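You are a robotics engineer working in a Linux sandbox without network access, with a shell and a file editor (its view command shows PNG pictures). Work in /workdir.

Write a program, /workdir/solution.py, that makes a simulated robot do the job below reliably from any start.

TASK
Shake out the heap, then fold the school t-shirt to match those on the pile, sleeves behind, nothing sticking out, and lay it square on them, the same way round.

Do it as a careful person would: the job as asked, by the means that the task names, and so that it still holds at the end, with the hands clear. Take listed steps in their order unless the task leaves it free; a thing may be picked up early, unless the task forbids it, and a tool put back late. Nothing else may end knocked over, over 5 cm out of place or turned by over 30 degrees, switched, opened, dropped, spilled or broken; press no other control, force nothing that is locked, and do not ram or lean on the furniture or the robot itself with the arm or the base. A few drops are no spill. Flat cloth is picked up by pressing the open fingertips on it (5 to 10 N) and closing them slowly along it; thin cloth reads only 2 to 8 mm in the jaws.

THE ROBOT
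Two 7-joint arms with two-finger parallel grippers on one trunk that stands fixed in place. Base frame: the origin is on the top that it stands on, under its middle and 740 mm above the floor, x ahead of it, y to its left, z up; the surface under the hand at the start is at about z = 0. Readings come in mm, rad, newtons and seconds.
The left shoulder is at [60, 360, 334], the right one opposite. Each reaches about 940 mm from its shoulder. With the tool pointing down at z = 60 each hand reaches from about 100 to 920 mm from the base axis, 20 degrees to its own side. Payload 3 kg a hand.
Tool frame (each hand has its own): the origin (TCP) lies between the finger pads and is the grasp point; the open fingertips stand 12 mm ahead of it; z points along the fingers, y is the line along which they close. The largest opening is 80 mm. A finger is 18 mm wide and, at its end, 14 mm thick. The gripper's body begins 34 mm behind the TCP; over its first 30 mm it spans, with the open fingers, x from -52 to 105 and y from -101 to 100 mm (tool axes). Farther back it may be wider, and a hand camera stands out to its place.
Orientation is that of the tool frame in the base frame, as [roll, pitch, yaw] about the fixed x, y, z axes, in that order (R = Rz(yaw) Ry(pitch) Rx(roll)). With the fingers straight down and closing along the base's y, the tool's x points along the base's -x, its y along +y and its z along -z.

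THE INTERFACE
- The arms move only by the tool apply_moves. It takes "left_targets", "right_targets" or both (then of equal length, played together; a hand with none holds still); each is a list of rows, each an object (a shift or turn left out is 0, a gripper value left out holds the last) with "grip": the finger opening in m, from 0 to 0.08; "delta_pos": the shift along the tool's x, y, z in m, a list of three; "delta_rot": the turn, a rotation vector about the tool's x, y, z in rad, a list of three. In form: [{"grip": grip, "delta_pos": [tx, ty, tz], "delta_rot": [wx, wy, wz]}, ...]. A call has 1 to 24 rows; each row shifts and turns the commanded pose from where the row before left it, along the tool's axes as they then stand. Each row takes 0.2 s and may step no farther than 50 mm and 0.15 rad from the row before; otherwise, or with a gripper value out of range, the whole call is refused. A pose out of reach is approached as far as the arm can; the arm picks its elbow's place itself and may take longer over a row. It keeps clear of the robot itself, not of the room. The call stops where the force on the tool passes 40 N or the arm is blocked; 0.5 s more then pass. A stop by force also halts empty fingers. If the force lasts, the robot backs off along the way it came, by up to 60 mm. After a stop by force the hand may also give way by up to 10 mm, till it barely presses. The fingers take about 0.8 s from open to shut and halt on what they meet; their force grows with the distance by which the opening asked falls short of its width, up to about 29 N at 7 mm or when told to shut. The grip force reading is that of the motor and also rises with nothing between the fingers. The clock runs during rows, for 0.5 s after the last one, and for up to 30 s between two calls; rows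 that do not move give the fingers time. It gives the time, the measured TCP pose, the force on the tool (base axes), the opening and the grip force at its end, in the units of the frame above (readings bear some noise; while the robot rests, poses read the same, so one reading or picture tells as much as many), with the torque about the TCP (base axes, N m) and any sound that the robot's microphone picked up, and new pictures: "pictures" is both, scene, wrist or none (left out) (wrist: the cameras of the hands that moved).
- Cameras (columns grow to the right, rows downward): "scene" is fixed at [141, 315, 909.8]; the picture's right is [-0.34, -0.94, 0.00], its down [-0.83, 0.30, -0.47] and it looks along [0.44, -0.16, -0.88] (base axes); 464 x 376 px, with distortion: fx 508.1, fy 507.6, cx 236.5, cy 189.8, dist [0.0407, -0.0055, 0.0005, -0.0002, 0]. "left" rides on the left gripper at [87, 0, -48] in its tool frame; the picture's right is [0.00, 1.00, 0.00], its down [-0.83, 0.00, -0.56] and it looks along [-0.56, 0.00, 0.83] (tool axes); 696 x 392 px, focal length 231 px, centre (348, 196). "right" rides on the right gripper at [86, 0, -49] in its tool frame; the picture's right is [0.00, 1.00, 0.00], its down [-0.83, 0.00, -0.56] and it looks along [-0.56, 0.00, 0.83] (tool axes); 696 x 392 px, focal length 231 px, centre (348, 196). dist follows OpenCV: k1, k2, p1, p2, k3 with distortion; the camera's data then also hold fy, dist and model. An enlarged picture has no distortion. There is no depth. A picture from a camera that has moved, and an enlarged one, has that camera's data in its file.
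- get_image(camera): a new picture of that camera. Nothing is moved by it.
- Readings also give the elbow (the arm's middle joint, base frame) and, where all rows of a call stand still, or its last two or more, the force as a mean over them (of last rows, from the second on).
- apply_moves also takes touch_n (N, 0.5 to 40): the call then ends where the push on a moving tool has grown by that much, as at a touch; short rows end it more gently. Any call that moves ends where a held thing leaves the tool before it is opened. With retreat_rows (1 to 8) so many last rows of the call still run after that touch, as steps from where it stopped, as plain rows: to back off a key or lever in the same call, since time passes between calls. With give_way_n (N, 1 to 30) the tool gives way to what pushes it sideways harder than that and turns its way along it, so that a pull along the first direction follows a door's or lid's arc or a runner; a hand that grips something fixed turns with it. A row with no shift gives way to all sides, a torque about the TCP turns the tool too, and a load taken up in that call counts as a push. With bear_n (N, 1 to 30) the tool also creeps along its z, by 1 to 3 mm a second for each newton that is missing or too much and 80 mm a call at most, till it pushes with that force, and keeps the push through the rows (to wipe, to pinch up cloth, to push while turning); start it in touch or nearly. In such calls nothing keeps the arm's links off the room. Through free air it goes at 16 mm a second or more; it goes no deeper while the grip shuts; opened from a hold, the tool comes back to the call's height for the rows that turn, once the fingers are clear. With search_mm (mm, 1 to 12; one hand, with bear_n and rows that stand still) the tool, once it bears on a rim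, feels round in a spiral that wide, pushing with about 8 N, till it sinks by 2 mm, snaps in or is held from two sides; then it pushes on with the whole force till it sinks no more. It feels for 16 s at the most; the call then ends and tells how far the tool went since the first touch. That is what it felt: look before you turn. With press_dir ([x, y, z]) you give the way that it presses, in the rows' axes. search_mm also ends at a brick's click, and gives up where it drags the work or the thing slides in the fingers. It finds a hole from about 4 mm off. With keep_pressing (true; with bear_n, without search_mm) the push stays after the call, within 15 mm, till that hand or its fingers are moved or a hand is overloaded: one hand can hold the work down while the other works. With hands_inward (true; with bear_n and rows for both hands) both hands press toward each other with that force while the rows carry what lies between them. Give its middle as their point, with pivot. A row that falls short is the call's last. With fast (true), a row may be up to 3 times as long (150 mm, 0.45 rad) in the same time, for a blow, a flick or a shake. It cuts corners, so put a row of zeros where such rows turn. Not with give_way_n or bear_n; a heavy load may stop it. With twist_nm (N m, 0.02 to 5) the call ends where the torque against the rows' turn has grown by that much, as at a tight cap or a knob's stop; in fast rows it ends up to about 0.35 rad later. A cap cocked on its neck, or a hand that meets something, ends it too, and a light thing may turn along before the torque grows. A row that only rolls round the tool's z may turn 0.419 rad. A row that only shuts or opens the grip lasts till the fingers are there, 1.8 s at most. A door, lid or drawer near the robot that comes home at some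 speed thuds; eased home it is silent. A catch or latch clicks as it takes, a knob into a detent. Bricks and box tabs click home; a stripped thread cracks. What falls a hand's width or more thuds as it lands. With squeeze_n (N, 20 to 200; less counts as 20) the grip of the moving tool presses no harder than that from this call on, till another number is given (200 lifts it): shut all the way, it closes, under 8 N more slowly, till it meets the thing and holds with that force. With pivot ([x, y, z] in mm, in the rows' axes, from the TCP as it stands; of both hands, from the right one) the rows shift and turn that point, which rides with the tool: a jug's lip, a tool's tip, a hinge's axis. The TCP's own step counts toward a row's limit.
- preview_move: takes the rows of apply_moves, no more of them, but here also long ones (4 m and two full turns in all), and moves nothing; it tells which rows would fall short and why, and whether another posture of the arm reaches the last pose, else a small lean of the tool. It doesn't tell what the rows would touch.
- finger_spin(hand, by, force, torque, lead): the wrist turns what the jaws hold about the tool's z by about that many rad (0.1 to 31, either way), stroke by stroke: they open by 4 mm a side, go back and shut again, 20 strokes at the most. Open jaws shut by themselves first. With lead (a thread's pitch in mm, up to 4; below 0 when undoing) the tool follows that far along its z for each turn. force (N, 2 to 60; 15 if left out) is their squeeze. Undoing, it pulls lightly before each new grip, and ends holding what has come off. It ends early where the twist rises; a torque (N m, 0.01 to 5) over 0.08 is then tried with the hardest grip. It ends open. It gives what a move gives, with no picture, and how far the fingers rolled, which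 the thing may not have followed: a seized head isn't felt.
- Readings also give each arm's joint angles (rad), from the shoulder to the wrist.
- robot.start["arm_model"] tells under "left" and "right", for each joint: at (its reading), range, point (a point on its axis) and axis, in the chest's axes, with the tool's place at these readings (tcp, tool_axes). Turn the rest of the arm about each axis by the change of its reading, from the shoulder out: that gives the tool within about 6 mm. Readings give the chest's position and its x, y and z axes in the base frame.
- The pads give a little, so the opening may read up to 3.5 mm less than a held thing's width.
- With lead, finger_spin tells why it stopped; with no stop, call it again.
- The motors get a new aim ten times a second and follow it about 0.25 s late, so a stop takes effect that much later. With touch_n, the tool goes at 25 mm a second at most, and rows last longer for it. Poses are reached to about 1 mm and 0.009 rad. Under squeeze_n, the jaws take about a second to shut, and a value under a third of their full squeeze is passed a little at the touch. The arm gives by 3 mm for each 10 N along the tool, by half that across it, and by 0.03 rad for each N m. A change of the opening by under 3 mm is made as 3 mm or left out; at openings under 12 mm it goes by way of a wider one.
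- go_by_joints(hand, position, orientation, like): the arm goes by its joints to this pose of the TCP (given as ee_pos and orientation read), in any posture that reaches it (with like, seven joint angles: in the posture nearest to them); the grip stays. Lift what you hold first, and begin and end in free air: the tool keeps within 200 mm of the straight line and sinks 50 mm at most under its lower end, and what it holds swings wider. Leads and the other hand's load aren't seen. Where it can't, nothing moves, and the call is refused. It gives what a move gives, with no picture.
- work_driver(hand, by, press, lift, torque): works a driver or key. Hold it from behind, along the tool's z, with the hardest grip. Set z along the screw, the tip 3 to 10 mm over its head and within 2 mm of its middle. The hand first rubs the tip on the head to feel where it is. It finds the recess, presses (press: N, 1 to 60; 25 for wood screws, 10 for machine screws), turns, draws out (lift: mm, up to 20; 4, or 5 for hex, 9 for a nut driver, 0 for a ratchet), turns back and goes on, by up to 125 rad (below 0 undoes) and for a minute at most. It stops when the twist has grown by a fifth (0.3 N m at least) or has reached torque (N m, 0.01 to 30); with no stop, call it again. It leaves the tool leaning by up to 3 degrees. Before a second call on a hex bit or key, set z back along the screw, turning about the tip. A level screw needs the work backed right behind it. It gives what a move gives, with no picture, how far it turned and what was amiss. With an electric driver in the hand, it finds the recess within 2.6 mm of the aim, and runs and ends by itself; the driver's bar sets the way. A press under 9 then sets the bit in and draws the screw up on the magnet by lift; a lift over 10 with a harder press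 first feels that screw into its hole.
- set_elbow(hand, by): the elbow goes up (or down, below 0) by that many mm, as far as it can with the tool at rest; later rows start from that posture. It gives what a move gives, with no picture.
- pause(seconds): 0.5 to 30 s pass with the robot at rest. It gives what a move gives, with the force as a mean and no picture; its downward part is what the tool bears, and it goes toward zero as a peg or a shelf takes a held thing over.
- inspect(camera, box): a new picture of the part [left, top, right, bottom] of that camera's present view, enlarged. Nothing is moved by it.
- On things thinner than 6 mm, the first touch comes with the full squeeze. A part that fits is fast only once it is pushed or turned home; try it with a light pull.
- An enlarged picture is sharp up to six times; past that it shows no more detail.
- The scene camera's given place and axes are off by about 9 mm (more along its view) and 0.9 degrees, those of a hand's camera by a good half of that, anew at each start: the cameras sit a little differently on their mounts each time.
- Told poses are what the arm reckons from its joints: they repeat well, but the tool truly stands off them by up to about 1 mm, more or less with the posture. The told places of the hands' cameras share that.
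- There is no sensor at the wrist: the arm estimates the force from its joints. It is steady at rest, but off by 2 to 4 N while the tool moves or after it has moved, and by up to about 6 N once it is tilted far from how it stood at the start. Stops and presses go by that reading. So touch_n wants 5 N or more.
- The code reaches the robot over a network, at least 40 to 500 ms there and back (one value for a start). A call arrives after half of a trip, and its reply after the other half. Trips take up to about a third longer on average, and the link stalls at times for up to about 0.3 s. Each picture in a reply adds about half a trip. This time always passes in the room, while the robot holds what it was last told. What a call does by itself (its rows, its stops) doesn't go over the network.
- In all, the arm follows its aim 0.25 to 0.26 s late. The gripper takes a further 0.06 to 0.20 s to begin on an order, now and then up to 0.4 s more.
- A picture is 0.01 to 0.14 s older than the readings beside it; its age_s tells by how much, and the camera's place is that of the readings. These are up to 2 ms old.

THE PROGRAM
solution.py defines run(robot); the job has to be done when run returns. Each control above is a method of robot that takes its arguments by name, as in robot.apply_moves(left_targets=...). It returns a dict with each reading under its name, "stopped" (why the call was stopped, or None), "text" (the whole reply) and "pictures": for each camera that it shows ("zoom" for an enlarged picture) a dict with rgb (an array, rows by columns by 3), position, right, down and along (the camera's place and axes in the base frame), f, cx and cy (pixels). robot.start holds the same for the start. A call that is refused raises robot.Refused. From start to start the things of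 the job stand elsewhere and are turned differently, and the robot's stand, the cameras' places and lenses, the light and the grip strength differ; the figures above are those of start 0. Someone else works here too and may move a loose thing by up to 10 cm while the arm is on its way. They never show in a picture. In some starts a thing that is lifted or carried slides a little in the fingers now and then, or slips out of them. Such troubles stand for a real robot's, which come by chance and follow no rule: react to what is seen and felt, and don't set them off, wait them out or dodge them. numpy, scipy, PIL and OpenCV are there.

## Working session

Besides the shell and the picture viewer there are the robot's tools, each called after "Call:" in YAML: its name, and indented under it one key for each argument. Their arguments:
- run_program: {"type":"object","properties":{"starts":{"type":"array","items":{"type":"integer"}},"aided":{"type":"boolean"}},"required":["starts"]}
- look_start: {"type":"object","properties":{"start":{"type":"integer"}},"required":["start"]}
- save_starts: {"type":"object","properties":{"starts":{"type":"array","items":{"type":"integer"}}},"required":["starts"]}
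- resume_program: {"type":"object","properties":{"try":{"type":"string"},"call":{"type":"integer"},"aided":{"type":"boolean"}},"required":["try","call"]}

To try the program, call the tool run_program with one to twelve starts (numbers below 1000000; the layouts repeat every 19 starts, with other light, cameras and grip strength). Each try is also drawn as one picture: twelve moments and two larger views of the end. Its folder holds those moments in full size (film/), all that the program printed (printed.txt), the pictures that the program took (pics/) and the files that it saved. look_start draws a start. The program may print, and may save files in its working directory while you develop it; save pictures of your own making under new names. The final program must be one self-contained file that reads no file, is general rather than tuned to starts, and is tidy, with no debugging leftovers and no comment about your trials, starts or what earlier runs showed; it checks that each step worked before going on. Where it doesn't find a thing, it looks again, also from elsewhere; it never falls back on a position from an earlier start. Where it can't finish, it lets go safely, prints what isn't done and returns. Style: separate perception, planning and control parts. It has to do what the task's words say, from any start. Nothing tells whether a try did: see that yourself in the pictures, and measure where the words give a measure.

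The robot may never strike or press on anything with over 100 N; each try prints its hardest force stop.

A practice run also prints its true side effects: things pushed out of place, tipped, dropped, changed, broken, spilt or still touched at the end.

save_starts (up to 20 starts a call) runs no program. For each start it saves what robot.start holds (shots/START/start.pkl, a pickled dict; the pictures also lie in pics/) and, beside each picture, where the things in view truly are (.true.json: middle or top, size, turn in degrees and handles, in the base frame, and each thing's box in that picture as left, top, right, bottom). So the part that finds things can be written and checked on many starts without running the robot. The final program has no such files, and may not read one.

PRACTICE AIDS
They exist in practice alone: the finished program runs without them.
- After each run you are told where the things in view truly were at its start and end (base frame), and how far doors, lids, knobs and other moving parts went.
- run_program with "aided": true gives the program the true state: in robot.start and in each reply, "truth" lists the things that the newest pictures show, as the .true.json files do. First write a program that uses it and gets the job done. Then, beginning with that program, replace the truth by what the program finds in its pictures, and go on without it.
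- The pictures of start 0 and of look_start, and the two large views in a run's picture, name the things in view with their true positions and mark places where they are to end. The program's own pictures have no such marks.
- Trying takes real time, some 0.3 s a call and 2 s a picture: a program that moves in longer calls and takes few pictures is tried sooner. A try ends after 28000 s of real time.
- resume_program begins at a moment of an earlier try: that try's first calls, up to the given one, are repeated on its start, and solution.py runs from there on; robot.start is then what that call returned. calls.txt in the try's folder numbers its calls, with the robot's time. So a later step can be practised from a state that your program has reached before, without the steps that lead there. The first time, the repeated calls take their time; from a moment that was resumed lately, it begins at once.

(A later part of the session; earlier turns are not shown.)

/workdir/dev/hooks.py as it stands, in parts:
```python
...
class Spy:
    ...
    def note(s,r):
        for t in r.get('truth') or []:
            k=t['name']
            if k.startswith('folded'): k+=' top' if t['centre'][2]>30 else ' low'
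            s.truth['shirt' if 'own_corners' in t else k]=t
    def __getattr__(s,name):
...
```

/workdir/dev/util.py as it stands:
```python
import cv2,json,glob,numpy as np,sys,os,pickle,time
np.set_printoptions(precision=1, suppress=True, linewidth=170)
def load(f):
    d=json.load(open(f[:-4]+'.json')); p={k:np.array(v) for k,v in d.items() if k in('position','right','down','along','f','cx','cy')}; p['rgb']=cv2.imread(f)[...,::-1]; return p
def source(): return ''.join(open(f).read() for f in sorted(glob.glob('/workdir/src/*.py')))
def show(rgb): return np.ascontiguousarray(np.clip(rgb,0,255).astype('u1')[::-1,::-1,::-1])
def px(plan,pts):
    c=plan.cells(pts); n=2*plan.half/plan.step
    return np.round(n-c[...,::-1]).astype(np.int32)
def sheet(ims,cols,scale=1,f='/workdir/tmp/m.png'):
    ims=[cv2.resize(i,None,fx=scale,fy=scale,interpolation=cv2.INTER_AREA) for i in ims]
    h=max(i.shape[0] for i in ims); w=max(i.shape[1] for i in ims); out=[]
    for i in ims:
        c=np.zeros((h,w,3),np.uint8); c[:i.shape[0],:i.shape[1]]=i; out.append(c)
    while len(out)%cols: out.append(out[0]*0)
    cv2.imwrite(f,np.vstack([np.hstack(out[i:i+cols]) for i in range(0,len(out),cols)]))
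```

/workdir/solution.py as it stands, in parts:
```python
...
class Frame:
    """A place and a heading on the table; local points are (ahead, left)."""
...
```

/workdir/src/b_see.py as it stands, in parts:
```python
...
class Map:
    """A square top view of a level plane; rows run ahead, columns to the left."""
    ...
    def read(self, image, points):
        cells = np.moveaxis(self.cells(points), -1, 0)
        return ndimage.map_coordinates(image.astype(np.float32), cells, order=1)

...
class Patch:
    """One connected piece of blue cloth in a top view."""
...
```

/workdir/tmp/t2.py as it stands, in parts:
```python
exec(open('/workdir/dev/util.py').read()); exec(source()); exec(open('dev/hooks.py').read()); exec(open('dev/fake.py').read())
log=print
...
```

```bash
cd /workdir; for s in 2 6 12; do echo == $s; cut -c1-230 runs/025_start$s/log.txt | head -70; done
```

```text
== 2
#1 apply  t=2/4 l:[398 236 540] F[ 1 -2 -1] w80.0 q3,5=-0.1,-0.0 r:[ 398 -236  540] F[2 3 2] w80.0 q3,5=-0.0,-0.0 
#4 apply  t=5/11 l:[384 517 540] F[ 0 -4 -1] w80.0 q3,5=-0.5,-0.1 r:[ 384 -516  540] F[0 3 0] w80.0 q3,5=-0.4,-0.1 
ROOM [[662.0, 565.0], [-143.0, 572.0], [-153.0, -558.0], [653.0, -565.0]] Box(frame=Frame(origin=array([ 306. , -312.2]), angle=np.float64(-0.22659972188129984)), size=array([213.9, 178.4])) [400.7 496.9]
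#7 apply  t=8/20 l:[439 512 440] F[ 0 -5 -1] w80.0 q3,5=-0.5,-0.1 r:[ 375 -513  401] F[ 0  2 -1] w80.0 q3,5=-0.3,-0.2 
LOOK 0 area 29280.0 open 0.2 [[340.0, 465.0, 1.0], [403.0, 501.0, 1.0], [496.0, 430.0, 1.0], [330.0, 549.0, 1.0]] 9
PLAN rand [[498.0, 525.0]] False 0.2
PLAN rand [[398.0, 592.0]] False 0.2
PLAN rand [[433.0, 405.0]] True 0.1
TROUBLE no clear way for the arms
#10 apply  t=10/26 l:[439 512 440] F[-1 -5  0] w36.2 q3,5=-0.5,-0.1 r:[ 375 -512  400] F[ 0  1 -1] w36.2 q3,5=-0.3,-0.2 
#11 apply  t=11/29 l:[442 514 440] F[ 1 -4 -4] w80.0 q3,5=-0.5,-0.1 r:[ 375 -513  400] F[2 2 0] w80.0 q3,5=-0.3,-0.2 
LOOK 1 area 29289.0 open 0.2 [[340.0, 465.0, 1.0], [403.0, 501.0, 1.0], [496.0, 430.0, 1.0], [330.0, 549.0, 1.0]] 9
PLAN rand [[498.0, 526.0]] False 0.2
PLAN rand [[289.0, 512.0]] False 0.2
PLAN rand [[400.0, 592.0]] False 0.3
PLAN rand [[516.0, 490.0]] True 0.1
#14 apply  t=15/38 l:[511 489 130] F[ 1  0 -1] w40.0 q3,5=-0.4,0.1 r:[ 375 -513  400] F[1 2 0] w80.0 q3,5=-0.3,-0.2 
#15 apply  t=17/49 l:[510 489  21] F[ 0 -2  1] w40.0 q3,5=-0.2,0.4 
#16 apply ['bear_n'] t=19/88 l:[492 486  18] F[ 2 -3  7] w3.5 q3,5=-0.2,0.4 
#17 apply  t=24/154 l:[401 198 569] F[ 1 -2  0] w3.4 q3,5=-0.3,-0.1 
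#18 apply ['fast'] t=26/191 l:[401 198 569] F[ 0 -4 -2] w3.4 q3,5=-0.3,-0.1 
#19 apply  t=28/222 l:[400 389 570] F[ 0 -3 -1] w3.4 q3,5=-0.5,-0.3 
#20 apply  t=33/290 l:[ 402 -178   26] F[ 0 -4  0] w3.4 q3,5=-0.1,0.1 
#21 apply  t=34/307 l:[ 402 -178   26] F[ 1 -4 -1] w36.3 q3,5=-0.1,0.1 
#22 apply  t=35/325 l:[ 402 -178  130] F[ 2 -4 -1] w36.5 q3,5=-0.1,0.1 
#23 apply  t=38/330 l:[433  81 440] F[-1 -4 -1] w80.0 q3,5=-0.2,0.0 r:[ 375 -512  400] F[1 3 0] w80.0 q3,5=-0.3,-0.2 
LOOK 2 area 57889.0 open 0.41 [[385.0, 229.0, 2.0], [436.0, 57.0, 6.0], [360.0, -169.0, 1.0], [485.0, 202.0, 1.0]] 8
PLAN SS [[340.0, -181.0], [494.0, 224.0]] False 0.2
PLAN far [[340.0, -181.0], [494.0, 224.0]] False 0.2
PLAN HS [[380.0, 236.0], [340.0, -181.0]] False 0.2
PLAN one [[380.0, 236.0]] True 0.2
#26 apply  t=45/344 l:[410 465 407] F[ 0 -2  0] w80.0 q3,5=-0.5,-0.3 r:[466 112 167] F[0 1 0] w40.0 q3,5=0.0,-0.0 
#27 apply  t=47/348 l:[375 512 401] F[ 0 -5  0] w80.0 q3,5=-0.5,-0.4 r:[379 230 129] F[0 0 0] w40.0 q3,5=0.1,-0.1 
#28 apply  t=49/360 r:[379 231  21] F[1 2 1] w40.0 q3,5=0.1,-0.2 
#29 apply ['bear_n'] t=51/387 r:[378 212  15] F[-2  4  6] w2.2 q3,5=0.1,-0.2 
#30 apply  t=55/432 r:[ 399 -115  567] F[ 1  2 -1] w2.1 q3,5=-0.0,-0.0 
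#31 apply ['fast'] t=57/464 r:[ 399 -115  568] F[-1  2 -2] w2.1 q3,5=-0.0,-0.0 
#32 apply  t=58/479 r:[ 400 -229  570] F[ 0  4 -1] w2.1 q3,5=-0.2,-0.1 
#33 apply  t=62/533 r:[398 338  28] F[-2  1  0] w2.2 q3,5=0.2,-0.2 
#34 apply  t=64/544 r:[398 339  28] F[-1  0  0] w36.2 q3,5=0.2,-0.2 
#35 apply  t=65/548 r:[398 339 130] F[-1  1 -2] w36.2 q3,5=0.2,-0.1 
TROUBLE no clear way for the arms
#36 apply  t=67/551 l:[374 513 401] F[ 1 -3 -2] w35.5 q3,5=-0.5,-0.4 r:[398 339 130] F[ 0  3 -2] w36.2 q3,5=0.2,-0.1 
TROUBLE no clear way for the arms
#37 apply  t=68/552 l:[374 513 401] F[ 1 -4 -2] w35.5 q3,5=-0.5,-0.4 r:[398 339 130] F[ 0  3 -2] w36.2 q3,5=0.2,-0.1 
TROUBLE no clear way for the arms
#38 apply  t=69/554 l:[374 513 401] F[ 1 -3 -2] w35.5 q3,5=-0.5,-0.4 r:[398 339 130] F[ 0  3 -2] w36.2 q3,5=0.2,-0.1 
TROUBLE no clear way for the arms
#39 apply  t=70/555 l:[374 513 401] F[ 1 -4 -2] w35.5 q3,5=-0.5,-0.4 r:[398 339 130] F[ 0  3 -2] w36.2 q3,5=0.2,-0.1 
TROUBLE no clear way for the arms
#40 apply  t=70/557 l:[374 513 401] F[ 1 -4 -2] w35.5 q3,5=-0.5,-0.4 r:[398 339 130] F[ 0  3 -2] w36.2 q3,5=0.2,-0.1 
== 6
#1 apply  t=3/4 l:[398 236 540] F[2 0 0] w79.9 q3,5=0.4,0.1 r:[ 397 -236  541] F[ 1 -1  3] w79.9 q3,5=-0.1,-0.0 
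#4 apply  t=5/13 l:[384 518 538] F[ 0 -1  1] w79.9 q3,5=0.0,0.0 r:[ 384 -516  540] F[1 0 3] w79.9 q3,5=-0.5,-0.1 
ROOM [[713.0, 460.0], [-76.0, 467.0], [-86.0, -664.0], [703.0, -671.0]] Box(frame=Frame(origin=array([ 337.8, -404.2]), angle=np.float64(0.2226118545307445)), size=array([210.6, 173.4])) [530.9 391.8]
#7 apply  t=8/23 l:[571 394 440] F[ 0 -1  0] w79.9 q3,5=0.2,-0.0 r:[ 376 -511  400] F[0 0 0] w79.9 q3,5=-0.4,-0.3 
LOOK 0 area 29794.0 open 0.21 [[474.0, 437.0, 1.0], [546.0, 426.0, 1.0], [574.0, 313.0, 1.0], [518.0, 509.0, 1.0]] 9
PLAN rand [[630.0, 454.0]] False 0.2
PLAN rand [[639.0, 382.0]] False 0.2
PLAN rand [[511.0, 328.0]] True 0.1
TROUBLE no clear way for the arms
#10 apply  t=11/29 l:[571 394 440] F[ 0 -2  0] w36.0 q3,5=0.2,-0.0 r:[ 375 -511  400] F[0 0 0] w36.0 q3,5=-0.4,-0.3 
#11 apply  t=12/32 l:[588 424 440] F[1 0 0] w79.9 q3,5=0.2,-0.0 r:[ 375 -512  400] F[ 0  0 -1] w79.9 q3,5=-0.4,-0.3 
LOOK 1 area 29648.0 open 0.21 [[474.0, 437.0, 1.0], [546.0, 426.0, 1.0], [574.0, 313.0, 1.0], [518.0, 509.0, 1.0]] 9
PLAN rand [[451.0, 447.0]] False 0.2
PLAN rand [[627.0, 449.0]] False 0.2
PLAN rand [[465.0, 501.0]] False 0.2
PLAN rand [[509.0, 328.0]] True 0.1
TROUBLE no clear way for the arms
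#14 apply  t=15/38 l:[588 424 440] F[1 0 0] w36.4 q3,5=0.2,-0.0 r:[ 375 -512  400] F[ 0  0 -1] w36.0 q3,5=-0.4,-0.3 
#15 apply  t=16/40 l:[587 423 441] F[0 0 1] w79.9 q3,5=0.2,-0.0 r:[ 375 -512  400] F[0 0 0] w79.6 q3,5=-0.4,-0.3 
LOOK 2 area 29651.0 open 0.21 [[474.0, 437.0, 1.0], [546.0, 426.0, 1.0], [574.0, 313.0, 1.0], [518.0, 509.0, 1.0]] 9
PLAN rand [[505.0, 536.0]] False 0.2
PLAN rand [[627.0, 448.0]] False 0.2
PLAN rand [[631.0, 342.0]] True 0.1
#18 apply  t=19/50 l:[621 337 131] F[-1 -1 -1] w40.0 q3,5=0.2,-0.1 r:[ 375 -512  400] F[1 0 0] w79.6 q3,5=-0.4,-0.3 
#19 apply  t=21/62 l:[621 339  21] F[ 0 -2  0] w40.0 q3,5=0.2,-0.2 
#20 apply ['bear_n'] t=23/100 l:[610 354  17] F[ 2 -3  7] w2.5 q3,5=0.1,-0.2 
#21 apply  t=27/149 l:[399 158 568] F[ 0 -2  0] w2.9 q3,5=0.3,0.1 
#22 apply ['fast'] t=29/186 l:[399 158 568] F[0 0 0] w2.9 q3,5=0.3,0.1 
#23 apply  t=30/206 l:[400 310 569] F[0 0 1] w2.9 q3,5=0.1,0.0 
#24 apply  t=35/272 l:[ 404 -260   28] F[1 0 1] w2.9 q3,5=0.4,-0.5 
#25 apply  t=36/291 l:[ 404 -260   27] F[1 0 0] w35.6 q3,5=0.4,-0.5 
#26 apply  t=38/308 l:[ 404 -260  129] F[ 1 -1 -1] w35.6 q3,5=0.5,-0.4 
#27 apply  t=40/313 l:[427  -4 442] F[ 0 -2  0] w79.6 q3,5=0.7,-0.1 r:[ 375 -512  400] F[1 0 0] w79.6 q3,5=-0.4,-0.3 
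LOOK 3 area 45950.0 open 0.33 [[378.0, 129.0, 2.0], [436.0, -21.0, 15.0], [399.0, -237.0, 1.0], [462.0, 153.0, 1.0]] 7
PLAN far [[362.0, -265.0], [465.0, 170.0]] True 0.1
#30 apply  t=43/322 l:[462 165 130] F[ 0 -2  0] w39.6 q3,5=0.5,-0.1 r:[ 367 -261  130] F[ 0 -1  1] w39.6 q3,5=0.0,-0.0 
#31 apply  t=44/329 l:[462 165  21] F[ 0 -1 -1] w39.6 q3,5=0.3,-0.5 r:[ 366 -260   21] F[ 0 -1  0] w39.6 q3,5=0.0,-0.0 
#32 apply ['bear_n'] t=47/363 l:[454 147  15] F[1 2 7] w3.2 q3,5=0.3,-0.5 r:[ 381 -248   20] F[-1  0  8] w2.2 q3,5=0.0,0.0 
#33 apply  t=50/402 l:[337 200 467] F[ 1 -1  0] w3.2 q3,5=0.3,0.2 r:[ 336 -201  468] F[0 1 0] w2.2 q3,5=-0.0,-0.0 
#34 apply ['touch_n'] t=53/443 l:[337 257 467] F[ 1 -5  0] w3.2 q3,5=0.2,0.2 r:[ 335 -258  468] F[0 4 0] w2.2 q3,5=-0.1,-0.1 stopped in row 4 (left hand): the force on the tool changed by as much as was asked; the commanded pose n
#35 apply  t=55/467 l:[179 244 471] F[ 1 -3 -1] w2.9 q3,5=0.4,0.2 r:[ 179 -244  470] F[2 1 1] w1.8 q3,5=0.1,0.0 
#36 apply  t=59/518 l:[624 246  20] F[-1 -3  1] w2.9 q3,5=0.3,-0.4 r:[ 627 -242   23] F[-1  2  0] w2.2 q3,5=-0.2,0.2 
#37 apply  t=60/532 l:[624 246  20] F[-1 -2  1] w35.6 q3,5=0.3,-0.4 r:[ 627 -243   23] F[-1  0  0] w36.0 q3,5=-0.2,0.2 
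#38 apply  t=62/548 l:[625 247 131] F[0 0 0] w35.6 q3,5=0.4,-0.3 r:[ 627 -243  130] F[0 1 0] w36.0 q3,5=-0.2,0.1 
WIDTH ['far', np.float64(487.70327708867626)]
TROUBLE no clear way for the arms
#39 apply  t=62/550 l:[625 247 130] F[0 0 0] w35.6 q3,5=0.4,-0.3 r:[ 627 -243  130] F[-1  1  0] w36.0 q3,5=-0.2,0.1 
TROUBLE no clear way for the arms
#40 apply  t=63/552 l:[625 247 130] F[0 0 0] w35.6 q3,5=0.4,-0.3 r:[ 627 -243  130] F[-1  1  0] w36.0 q3,5=-0.2,0.1 
TROUBLE no clear way for the arms
#41 apply  t=64/553 l:[625 247 130] F[0 0 0] w35.6 q3,5=0.4,-0.3 r:[ 627 -243  130] F[-1  1  0] w36.0 q3,5=-0.2,0.1 
TROUBLE no clear way for the arms
#42 apply  t=65/555 l:[625 247 130] F[0 0 0] w35.6 q3,5=0.4,-0.3 r:[ 627 -243  130] F[0 1 0] w36.0 q3,5=-0.2,0.1 
== 12
#1 apply  t=2/4 l:[398 237 540] F[ 0  0 -1] w80.0 q3,5=0.4,0.1 r:[ 398 -236  540] F[-1  0 -1] w80.0 q3,5=-0.1,-0.0 
#4 apply  t=4/13 l:[385 516 538] F[ 0  0 -1] w80.0 q3,5=0.1,0.0 r:[ 383 -517  541] F[0 1 0] w80.0 q3,5=-0.5,-0.1 
ROOM [[670.0, 390.0], [-150.0, 390.0], [-150.0, -765.0], [670.0, -765.0]] Box(frame=Frame(origin=array([ 293.4, -495.6]), angle=np.float64(-0.1653106646605984)), size=array([215.7, 179.5])) [487.6 314.3]
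#7 apply  t=8/21 l:[527 310 439] F[ 1  0 -1] w80.0 q3,5=0.4,-0.0 r:[ 375 -512  400] F[2 0 1] w80.0 q3,5=-0.4,-0.3 
LOOK 0 area 31058.0 open 0.2 [[416.0, 304.0, 1.0], [488.0, 313.0, 1.0], [545.0, 211.0, 1.0], [439.0, 386.0, 1.0]] 9
PLAN rand [[392.0, 372.0]] False 0.2
PLAN rand [[595.0, 298.0]] False 0.2
PLAN rand [[393.0, 311.0]] True 0.2
TROUBLE no clear way for the arms
#10 apply  t=10/28 l:[527 310 439] F[ 1  0 -1] w36.0 q3,5=0.4,-0.0 r:[ 375 -512  401] F[2 0 0] w36.0 q3,5=-0.4,-0.3 
#11 apply  t=12/29 l:[535 306 440] F[ 1  0 -1] w80.0 q3,5=0.4,-0.0 r:[ 375 -512  400] F[2 0 1] w79.6 q3,5=-0.4,-0.3 
LOOK 1 area 31027.0 open 0.2 [[416.0, 304.0, 1.0], [488.0, 313.0, 1.0], [545.0, 211.0, 1.0], [439.0, 386.0, 1.0]] 9
PLAN rand [[598.0, 258.0]] True 0.1
#14 apply  t=14/35 l:[582 247 130] F[ 0  0 -1] w40.0 q3,5=0.4,-0.2 r:[ 375 -512  400] F[2 0 0] w79.6 q3,5=-0.4,-0.3 
#15 apply  t=16/46 l:[583 246  21] F[ 0  1 -1] w40.0 q3,5=0.2,-0.3 
#16 apply ['bear_n'] t=18/96 l:[574 263  18] F[ 2 -3  7] w3.2 q3,5=0.2,-0.4 
#17 apply  t=21/153 l:[401 158 567] F[ 1 -1 -2] w3.2 q3,5=0.3,0.2 
#18 apply ['fast'] t=24/185 l:[400 158 568] F[ 0  0 -2] w3.2 q3,5=0.3,0.2 
#19 apply  t=25/203 l:[400 310 570] F[ 0  0 -2] w3.2 q3,5=0.1,0.1 
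#20 apply  t=29/260 l:[ 399 -257   26] F[0 1 0] w3.2 q3,5=0.5,-0.6 
#21 apply  t=30/273 l:[ 400 -257   26] F[ 1  0 -1] w36.4 q3,5=0.5,-0.6 
#22 apply  t=32/285 l:[ 399 -257  130] F[-1  0 -1] w36.4 q3,5=0.6,-0.5 
#23 apply  t=34/288 l:[429  -4 441] F[ 1  0 -1] w80.0 q3,5=0.8,-0.1 r:[ 375 -512  400] F[1 1 1] w79.6 q3,5=-0.4,-0.3 
LOOK 2 area 56663.0 open 0.39 [[359.0, 149.0, 2.0], [399.0, -12.0, 3.0], [366.0, -243.0, 1.0], [463.0, 165.0, 2.0]] 9
PLAN SS [[349.0, -261.0], [486.0, 181.0]] False 0.3
PLAN far [[349.0, -261.0], [486.0, 181.0]] False 0.3
PLAN HS [[364.0, 165.0], [349.0, -261.0]] False 0.2
PLAN one [[364.0, 165.0]] True 0.2
#26 apply  t=40/300 l:[365 160 132] F[ 1  1 -2] w40.0 q3,5=0.6,0.2 r:[ 375 -512  400] F[1 0 0] w79.6 q3,5=-0.4,-0.3 
#27 apply  t=41/306 l:[365 159  20] F[-1  0  0] w40.0 q3,5=0.2,-0.7 
#28 apply ['bear_n'] t=43/335 l:[369 139  17] F[0 1 6] w0.4 q3,5=0.2,-0.7 
TROUBLE no cloth between the fingers
#29 apply  t=45/362 l:[369 139  18] F[1 0 0] w36.4 q3,5=0.2,-0.6 r:[ 375 -512  400] F[1 0 0] w35.6 q3,5=-0.4,-0.3 
#30 apply  t=47/381 l:[370 140 126] F[ 0  0 -2] w36.4 q3,5=0.7,0.1 
TROUBLE no clear way for the arms
#31 apply  t=48/383 l:[370 139 126] F[ 0  0 -2] w36.4 q3,5=0.7,0.1 r:[ 375 -512  400] F[1 0 0] w35.6 q3,5=-0.4,-0.3 
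TROUBLE no clear way for the arms
#32 apply  t=48/384 l:[370 139 126] F[ 0  0 -2] w36.4 q3,5=0.7,0.1 r:[ 375 -512  400] F[1 0 0] w35.6 q3,5=-0.4,-0.3 
TROUBLE no clear way for the arms
#33 apply  t=49/385 l:[370 139 126] F[ 0  0 -2] w36.4 q3,5=0.7,0.1 r:[ 375 -512  400] F[1 0 0] w35.6 q3,5=-0.4,-0.3 
TROUBLE no clear way for the arms
#34 apply  t=50/387 l:[370 139 126] F[ 0  0 -2] w36.4 q3,5=0.7,0.1 r:[ 375 -512  400] F[1 0 0] w35.6 q3,5=-0.4,-0.3 
TROUBLE no clear way for the arms
#35 apply  t=51/388 l:[370 139 126] F[ 0  0 -2] w36.4 q3,5=0.7,0.1 r:[ 375 -512  400] F[1 0 0] w35.6 q3,5=-0.4,-0.3 
```

```bash
cd /workdir; for s in 0 3 4 5 8 9 10; do echo == $s; grep -v "^#" runs/025_start$s/log.txt | grep -v "False" | cut -c1-200;  grep "^#" runs/025_start$s/log.txt | grep -v touch_n | grep -i "stop\|approach" | cut -c1-300; done
```

```text
== 0
ROOM [[725.0, 450.0], [-85.0, 450.0], [-85.0, -720.0], [725.0, -720.0]] Box(frame=Frame(origin=array([ 313.6, -463.8]), angle=np.float64(-0.148686946820213)), size=array([213.9, 179.1])) [540.9 337.7]
LOOK 0 area 29286.0 open 0.21 [[473.0, 358.0, 1.0], [543.0, 336.0, 1.0], [553.0, 220.0, 1.0], [528.0, 423.0, 1.0]] 8
PLAN rand [[607.0, 236.0]] True 0.1
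LOOK 1 area 55950.0 open 0.39 [[423.0, 115.0, 4.0], [468.0, -1.0, 7.0], [369.0, -269.0, 1.0], [434.0, 172.0, 1.0]] 5
PLAN SS [[349.0, -277.0], [415.0, 184.0]] True 0.1
WIDTH ['SS', np.float64(499.404598008019)]
LOOK 2 area 106362.0 open 0.74 [[339.0, 149.0, 12.0], [327.0, -150.0, 9.0], [640.0, -242.0, 2.0], [644.0, 234.0, 5.0]] 8
PLAN HH [[323.0, 156.0], [317.0, -145.0]] True 0.1
WIDTH ['HH', np.float64(297.00030769216204)]
LOOK 3 area 133964.0 open 0.9 [[629.0, 149.0, 21.0], [630.0, -144.0, 18.0], [309.0, -238.0, 4.0], [314.0, 228.0, 9.0]] 6
PLAN rand [[388.0, -201.0]] True 0.2
LOOK 4 area 47618.0 open 0.34 [[413.0, 133.0, 2.0], [402.0, -25.0, 2.0], [439.0, -287.0, 3.0], [348.0, 167.0, 8.0]] 6
PLAN SS [[424.0, -288.0], [345.0, 178.0]] True 0.1
WIDTH ['SS', np.float64(494.30311122948524)]
LOOK 5 area 98307.0 open 0.68 [[345.0, 104.0, 3.0], [385.0, -180.0, 2.0], [584.0, -223.0, 9.0], [624.0, 240.0, 1.0]] 5
PLAN HH [[332.0, 115.0], [370.0, -182.0]] True 0.1
WIDTH ['HH', np.float64(285.1215259288317)]
LOOK 6 area 136483.0 open 0.92 [[636.0, 130.0, 14.0], [639.0, -147.0, 12.0], [304.0, -240.0, 6.0], [285.0, 145.0, 20.0]] 6
PLAN rand [[304.0, -246.0]] True 0.2
LOOK 7 area 57608.0 open 0.41 [[353.0, 217.0, 14.0], [431.0, 35.0, 17.0], [397.0, -256.0, 21.0], [469.0, 168.0, 12.0]] 7
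PLAN far [[372.0, -276.0], [342.0, 222.0]] True 0.1
WIDTH ['far', np.float64(502.30600600030914)]
== 3
ROOM [[675.0, 534.0], [-132.0, 548.0], [-152.0, -569.0], [656.0, -584.0]] Box(frame=Frame(origin=array([ 279.8, -317.2]), angle=np.float64(0.2732607676034964)), size=array([216.6, 179.6])) [468.7 467.
LOOK 0 area 29941.0 open 0.21 [[391.0, 471.0, 1.0], [463.0, 480.0, 1.0], [521.0, 379.0, 1.0], [414.0, 552.0, 1.0]] 9
PLAN rand [[571.0, 421.0]] True 0.1
LOOK 1 area 54539.0 open 0.38 [[352.0, 239.0, 3.0], [408.0, 93.0, 17.0], [326.0, -155.0, 1.0], [390.0, 259.0, 1.0]] 5
PLAN one [[311.0, -178.0]] True 0.2
LOOK 2 area 50238.0 open 0.37 [[381.0, 249.0, 2.0], [332.0, 174.0, 30.0], [366.0, -157.0, 24.0], [301.0, 278.0, 3.0]] 5
PLAN one [[363.0, -179.0]] True 0.2
LOOK 3 area 54664.0 open 0.39 [[367.0, 304.0, 2.0], [414.0, 145.0, 11.0], [371.0, -178.0, 16.0], [428.0, 274.0, 1.0]] 5
PLAN one [[369.0, 288.0]] True 0.1
LOOK 4 area 55582.0 open 0.38 [[378.0, 128.0, 2.0], [406.0, -21.0, 2.0], [372.0, -114.0, 6.0], [347.0, 314.0, 1.0]] 6
PLAN one [[366.0, -134.0]] True 0.2
LOOK 5 area 58740.0 open 0.41 [[366.0, -116.0, 4.0], [324.0, 21.0, 2.0], [359.0, 347.0, 11.0], [397.0, -137.0, 15.0]] 6
PLAN one [[363.0, 337.0]] True 0.2
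LOOK 6 area 51478.0 open 0.38 [[381.0, -140.0, 21.0], [350.0, 50.0, 2.0], [358.0, 357.0, 14.0], [379.0, -123.0, 24.0]] 7
PLAN one [[364.0, 347.0]] True 0.2
LOOK 7 area 54498.0 open 0.39 [[369.0, -109.0, 2.0], [383.0, 94.0, 2.0], [353.0, 369.0, 10.0], [350.0, -85.0, 10.0]] 7
PLAN one [[360.0, 356.0]] True 0.2
== 4
ROOM [[665.0, 537.0], [-155.0, 537.0], [-155.0, -570.0], [665.0, -570.0]] Box(frame=Frame(origin=array([ 295.4, -296.5]), angle=np.float64(0.3487644138529826)), size=array([217.1, 179.6])) [462.6 466.
LOOK 0 area 30345.0 open 0.21 [[393.0, 460.0, 1.0], [464.0, 478.0, 1.0], [534.0, 385.0, 1.0], [406.0, 544.0, 1.0]] 9
PLAN rand [[530.0, 361.0]] True 0.1
LOOK 1 area 57175.0 open 0.39 [[332.0, 330.0, 2.0], [341.0, 142.0, 12.0], [380.0, -144.0, 11.0], [398.0, 256.0, 8.0]] 4
PLAN far [[384.0, -158.0], [317.0, 335.0]] True 0.2
WIDTH ['far', np.float64(513.10046202161)]
LOOK 2 area 95935.0 open 0.65 [[583.0, 217.0, 2.0], [421.0, -14.0, 22.0], [600.0, -296.0, 1.0], [334.0, 89.0, 1.0]] 6
PLAN one [[593.0, 216.0]] True 0.1
LOOK 3 area 52795.0 open 0.36 [[371.0, -163.0, 19.0], [399.0, 36.0, 2.0], [305.0, 283.0, 1.0], [411.0, 104.0, 1.0]] 6
PLAN one [[387.0, -159.0]] True 0.2
LOOK 4 area 64677.0 open 0.43 [[368.0, -162.0, 37.0], [357.0, 40.0, 2.0], [305.0, 296.0, 3.0], [386.0, 83.0, 1.0]] 6
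PLAN one [[341.0, -159.0]] True 0.1
LOOK 5 area 58433.0 open 0.39 [[412.0, -169.0, 18.0], [380.0, 39.0, 1.0], [356.0, 262.0, 1.0], [404.0, 114.0, 1.0]] 7
PLAN far [[413.0, -179.0], [359.0, 320.0]] True 0.3
TROUBLE no cloth between the fingers
LOOK 6 area 55881.0 open 0.38 [[410.0, -159.0, 15.0], [380.0, 39.0, 2.0], [357.0, 250.0, 1.0], [404.0, 113.0, 1.0]] 4
PLAN one [[425.0, -167.0]] True 0.2
LOOK 7 area 61428.0 open 0.42 [[378.0, -168.0, 19.0], [403.0, 65.0, 1.0], [414.0, 327.0, 1.0], [469.0, 158.0, 1.0]] 7
PLAN far [[383.0, -158.0], [400.0, 340.0]] True 0.2
WIDTH ['far', np.float64(494.01115888455877)]
#48 apply ['bear_n'] t=93/744 l:[ 377 -145   20] F[0 1 1] w3.0 q3,5=0.3,-0.4 stopped in row 7 (left hand): the force on the tool passed its limit at 40 N (the readings are from after the stop); the commanded pose is now the mea
== 5
ROOM [[715.0, 464.0], [-85.0, 464.0], [-85.0, -665.0], [715.0, -665.0]] Box(frame=Frame(origin=array([ 341.8, -380.9]), angle=np.float64(-0.05253498040150362)), size=array([213.1, 179.4])) [474.9 393.
LOOK 0 area 29315.0 open 0.2 [[399.0, 368.0, 1.0], [463.0, 402.0, 1.0], [553.0, 328.0, 1.0], [391.0, 453.0, 1.0]] 8
PLAN rand [[384.0, 366.0]] True 0.1
TROUBLE no clear way for the arms
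LOOK 1 area 29270.0 open 0.2 [[399.0, 368.0, 1.0], [463.0, 402.0, 1.0], [553.0, 328.0, 1.0], [391.0, 453.0, 1.0]] 8
PLAN rand [[588.0, 387.0]] True 0.1
LOOK 2 area 46286.0 open 0.35 [[401.0, 140.0, 10.0], [446.0, 24.0, 13.0], [349.0, -218.0, 1.0], [444.0, 190.0, 1.0]] 7
PLAN SS [[341.0, -232.0], [446.0, 200.0]] True 0.1
WIDTH ['SS', np.float64(496.5026120049356)]
LOOK 3 area 102339.0 open 0.7 [[344.0, 148.0, 2.0], [365.0, -164.0, 11.0], [623.0, -215.0, 1.0], [628.0, 242.0, 1.0]] 8
PLAN HH [[351.0, 145.0], [367.0, -163.0]] True 0.1
WIDTH ['HH', np.float64(281.9041948731898)]
LOOK 4 area 124079.0 open 0.83 [[621.0, 153.0, 20.0], [624.0, -135.0, 24.0], [353.0, -213.0, 1.0], [325.0, 207.0, 5.0]] 8
PLAN HH [[646.0, 149.0], [642.0, -147.0]] True 0.1
WIDTH ['HH', np.float64(313.8053978508824)]
LOOK 5 area 138882.0 open 0.93 [[651.0, 142.0, 18.0], [640.0, -141.0, 12.0], [335.0, -153.0, 1.0], [331.0, 248.0, 8.0]] 8
PLAN rand [[380.0, -180.0]] True 0.2
LOOK 6 area 45562.0 open 0.32 [[428.0, -150.0, 13.0], [431.0, 8.0, 33.0], [419.0, 215.0, 34.0], [458.0, -104.0, 5.0]] 3
PLAN far [[433.0, -148.0], [409.0, 281.0]] True 0.1
TROUBLE no clear way for the arms
LOOK 7 area 46502.0 open 0.32 [[428.0, -150.0, 13.0], [431.0, 8.0, 33.0], [419.0, 215.0, 34.0], [458.0, -104.0, 5.0]] 3
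PLAN rand [[432.0, -153.0]] True 0.1
== 8
ROOM [[668.0, 438.0], [-135.0, 445.0], [-146.0, -763.0], [658.0, -770.0]] Box(frame=Frame(origin=array([ 297.3, -492.3]), angle=np.float64(0.4620901740352332)), size=array([213.6, 178.5])) [489.8 275.
LOOK 0 area 28818.0 open 0.21 [[423.0, 277.0, 1.0], [496.0, 275.0, 1.0], [538.0, 166.0, 1.0], [459.0, 354.0, 1.0]] 9
PLAN rand [[442.0, 376.0]] True 0.1
LOOK 1 area 57842.0 open 0.41 [[505.0, 38.0, 7.0], [339.0, 192.0, 3.0], [411.0, 179.0, 1.0], [423.0, -250.0, 23.0]] 5
PLAN one [[508.0, 39.0]] True 0.1
LOOK 2 area 56428.0 open 0.4 [[403.0, -265.0, 22.0], [494.0, 1.0, 9.0], [327.0, 208.0, 1.0], [455.0, 32.0, 1.0]] 5
PLAN one [[396.0, -274.0]] True 0.2
LOOK 3 area 62777.0 open 0.44 [[399.0, 277.0, 14.0], [505.0, 44.0, 9.0], [313.0, -168.0, 12.0], [381.0, -59.0, 36.0]] 5
PLAN one [[409.0, 285.0]] True 0.1
LOOK 4 area 60721.0 open 0.42 [[389.0, 265.0, 10.0], [450.0, 74.0, 3.0], [364.0, -197.0, 12.0], [398.0, -75.0, 25.0]] 4
PLAN one [[395.0, 273.0]] True 0.2
LOOK 5 area 65650.0 open 0.46 [[389.0, 265.0, 7.0], [435.0, 44.0, 2.0], [370.0, -216.0, 15.0], [396.0, -66.0, 15.0]] 4
PLAN one [[393.0, 271.0]] True 0.2
LOOK 6 area 67507.0 open 0.47 [[400.0, 269.0, 11.0], [433.0, 58.0, 2.0], [370.0, -209.0, 16.0], [394.0, -61.0, 16.0]] 4
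PLAN one [[403.0, 276.0]] True 0.1
LOOK 7 area 66754.0 open 0.46 [[410.0, 264.0, 2.0], [446.0, 42.0, 2.0], [367.0, -213.0, 10.0], [401.0, -62.0, 16.0]] 6
PLAN one [[430.0, 261.0]] True 0.2
== 9
ROOM [[729.0, 473.0], [-84.0, 480.0], [-94.0, -659.0], [719.0, -666.0]] Box(frame=Frame(origin=array([ 335.9, -361. ]), angle=np.float64(0.0)), size=array([217.9, 180. ])) [529.7 404.4]
LOOK 0 area 29474.0 open 0.21 [[465.0, 365.0, 1.0], [536.0, 381.0, 1.0], [603.0, 286.0, 1.0], [480.0, 449.0, 1.0]] 8
PLAN rand [[539.0, 281.0]] True 0.1
LOOK 1 area 62932.0 open 0.43 [[331.0, -137.0, 2.0], [414.0, -185.0, 2.0], [448.0, 34.0, 1.0], [300.0, 158.0, 6.0]] 5
PLAN far [[373.0, -234.0], [417.0, 181.0]] True 0.1
TROUBLE no cloth between the fingers
LOOK 2 area 62903.0 open 0.43 [[331.0, -138.0, 2.0], [422.0, -179.0, 2.0], [449.0, 34.0, 1.0], [307.0, 158.0, 5.0]] 6
PLAN one [[297.0, 163.0]] True 0.2
LOOK 3 area 58665.0 open 0.41 [[408.0, -27.0, 13.0], [332.0, -79.0, 1.0], [345.0, -175.0, 10.0], [413.0, 296.0, 5.0]] 5
PLAN SS [[342.0, -179.0], [393.0, 312.0]] True 0.1
WIDTH ['SS', np.float64(479.61422359898467)]
LOOK 4 area 110141.0 open 0.75 [[326.0, 146.0, 3.0], [317.0, -164.0, 10.0], [636.0, -242.0, 16.0], [643.0, 230.0, 1.0]] 8
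PLAN HH [[321.0, 152.0], [317.0, -155.0]] True 0.1
WIDTH ['HH', np.float64(289.407309304622)]
LOOK 5 area 127823.0 open 0.85 [[621.0, 146.0, 16.0], [626.0, -148.0, 22.0], [362.0, -218.0, 7.0], [314.0, 212.0, 5.0]] 8
PLAN HH [[632.0, 155.0], [649.0, -147.0]] True 0.1
WIDTH ['HH', np.float64(293.4132231256206)]
LOOK 6 area 129258.0 open 0.85 [[638.0, 144.0, 28.0], [617.0, -147.0, 19.0], [346.0, -213.0, 1.0], [353.0, 144.0, 1.0]] 8
PLAN HS [[650.0, 157.0], [345.0, -213.0]] True 0.1
WIDTH ['HS', np.float64(519.6006665445177)]
LOOK 7 area 102677.0 open 0.7 [[650.0, 249.0, 16.0], [514.0, 26.0, 2.0], [637.0, -272.0, 5.0], [355.0, 121.0, 1.0]] 7
PLAN SS [[649.0, -268.0], [359.0, 139.0]] True 0.1
WIDTH ['SS', np.float64(493.205314631384)]
== 10
ROOM [[715.0, 481.0], [-80.0, 481.0], [-80.0, -620.0], [715.0, -620.0]] Box(frame=Frame(origin=array([ 318.1, -332.4]), angle=np.float64(-0.058657854063703496)), size=array([212.1, 179.2])) [489.8 411
LOOK 0 area 28954.0 open 0.21 [[414.0, 462.0, 1.0], [485.0, 444.0, 1.0], [502.0, 329.0, 1.0], [465.0, 530.0, 1.0]] 9
PLAN rand [[576.0, 388.0]] True 0.1
LOOK 1 area 47929.0 open 0.34 [[484.0, 144.0, 2.0], [427.0, 184.0, 11.0], [357.0, -10.0, 26.0], [406.0, 23.0, 1.0]] 7
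PLAN far [[376.0, -207.0], [524.0, 158.0]] True 0.1
WIDTH ['far', np.float64(370.2205921345605)]
LOOK 2 area 88397.0 open 0.61 [[463.0, 186.0, 2.0], [542.0, 199.0, 9.0], [472.0, -115.0, 27.0], [394.0, -145.0, 1.0]] 6
PLAN one [[454.0, 183.0]] True 0.2
LOOK 3 area 63047.0 open 0.44 [[414.0, 317.0, 2.0], [468.0, 85.0, 2.0], [384.0, -165.0, 29.0], [301.0, 12.0, 1.0]] 6
PLAN far [[385.0, -186.0], [412.0, 323.0]] True 0.1
TROUBLE no cloth between the fingers
LOOK 4 area 63053.0 open 0.44 [[413.0, 306.0, 2.0], [468.0, 85.0, 2.0], [377.0, -151.0, 5.0], [301.0, 12.0, 1.0]] 8
PLAN HS [[410.0, 313.0], [371.0, -159.0]] True 0.1
TROUBLE no cloth between the fingers
LOOK 5 area 63256.0 open 0.44 [[414.0, 307.0, 2.0], [468.0, 85.0, 2.0], [375.0, -154.0, 7.0], [301.0, 12.0, 1.0]] 8
PLAN HS [[412.0, 313.0], [373.0, -166.0]] True 0.1
WIDTH ['HS', np.float64(494.5029282214598)]
LOOK 6 area 103945.0 open 0.71 [[629.0, 243.0, 2.0], [500.0, 41.0, 2.0], [619.0, -260.0, 1.0], [331.0, 115.0, 7.0]] 8
PLAN SS [[631.0, -263.0], [333.0, 124.0]] True 0.1
WIDTH ['SS', np.float64(488.3134125703108)]
LOOK 7 area 100862.0 open 0.69 [[338.0, 162.0, 2.0], [362.0, -131.0, 1.0], [621.0, -239.0, 4.0], [619.0, 245.0, 15.0]] 5
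PLAN HH [[339.0, 162.0], [354.0, -136.0]] True 0.1
WIDTH ['HH', np.float64(271.40390779012887)]
#58 apply ['bear_n'] t=128/911 l:[411 306  18] F[0 0 0] w20.3 q3,5=0.0,-0.2 r:[ 371 -152   20] F[ 0 -2  1] w33.0 q3,5=0.0,-0.2 stopped in row 5 (right hand): the force on the tool passed its limit at 40 N (the readings are from after the stop); the commanded pose is now the me
```

View /workdir/runs/025_start10/film.png

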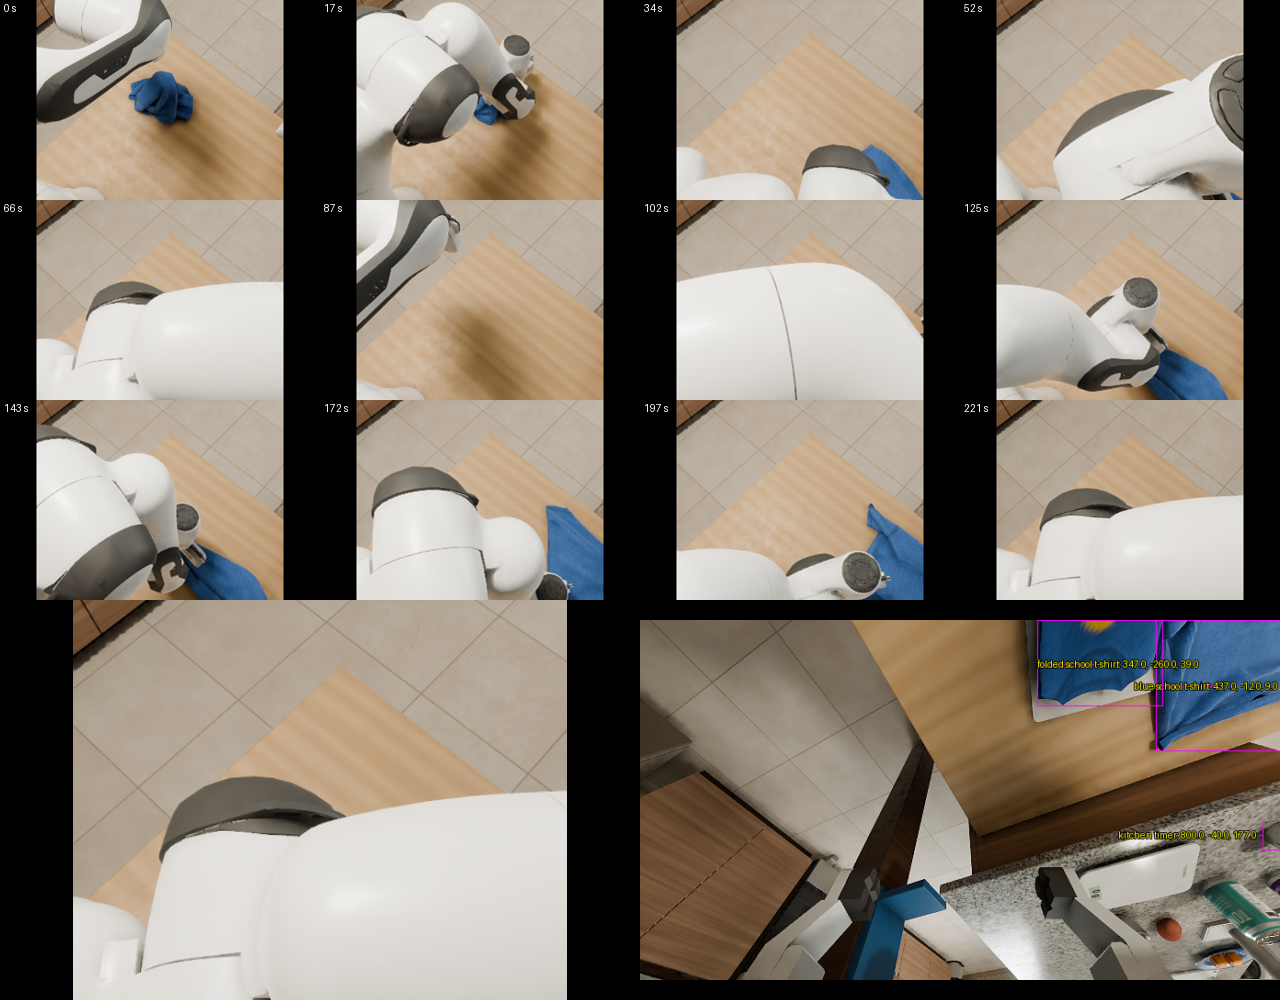

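```bash
cd /workdir; cat > dev/views.py <<'E'
exec(open('/workdir/dev/util.py').read()); exec(source())
def getv(f):
    d=pickle.load(open(f,'rb')); n=d['rgb'].shape[0]
    p=Patch(Map(Frame(d['origin'],0.0),d['half'],d['step']),d['rgb'].astype('f4'),np.unpackbits(d['mask'])[:n*n].reshape(n,n).astype(bool),True)
    p.d=d; p.C=np.array(d['truth']['shirt']['own_corners'],float) if 'shirt' in d.get('truth',{}) else None; p.name=f.split('runs/')[-1].replace('_start','_').replace('.pkl',''); return p
def drawv(p,gain=1.4,crop=(60,60)):
    im=show(p.rgb*gain)
    if p.C is not None:
        for k,c in enumerate(p.C):
            q=px(p.plan,c[:2]); cv2.circle(im,tuple(map(int,q)),5,(0,0,255),-1); cv2.putText(im,['H0','H1','S2','S3'][k],(int(q[0])+8,int(q[1])),0,0.7,(0,255,255),2)
    return im
def trim(im,p,a=(110,60),text=''):
    im=np.ascontiguousarray(im[a[0]:-a[0],a[1]:-a[1]]); cv2.putText(im,p.name+' '+text,(5,22),0,0.75,(255,255,255),2); return im
if __name__=='__main__':
    ims=[]
    for pat in sys.argv[3:]:
        for f in sorted(glob.glob('/workdir/runs/'+pat+'.pkl')):
            p=getv(f); l=p.d.get('last'); ims.append(trim(drawv(p),p,text=str(l[0] if l else '')))
    sheet(ims,int(sys.argv[1]),float(sys.argv[2]))
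E
python3 dev/views.py 4 0.62 '025_start0/v0[1-8]' '025_start5/v0[2-5]'
```

```text
(no output)
```

View /workdir/tmp/m.png

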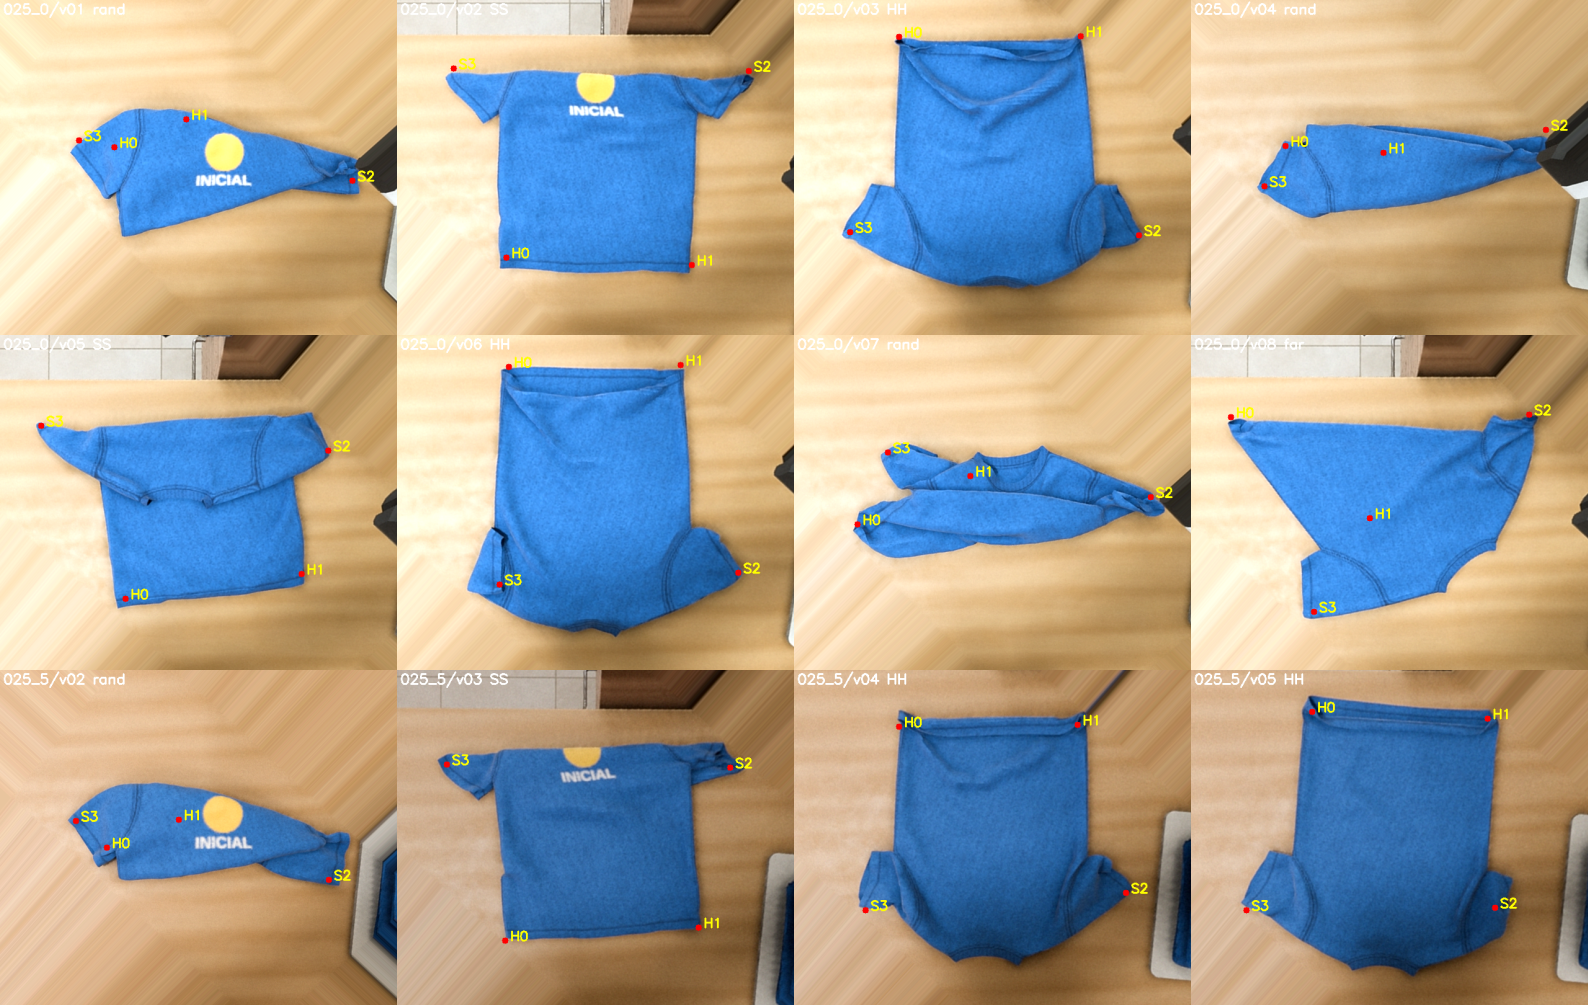

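```bash
cd /workdir; python3 dev/views.py 5 0.5 '025_start9/v0[1-8]' '025_start10/v0[1-36-8]' '025_start4/v0[1-258]' '025_start6/v03' '025_start8/v0[126]' '025_start3/v0[124]'
```

```text
(no output)
```

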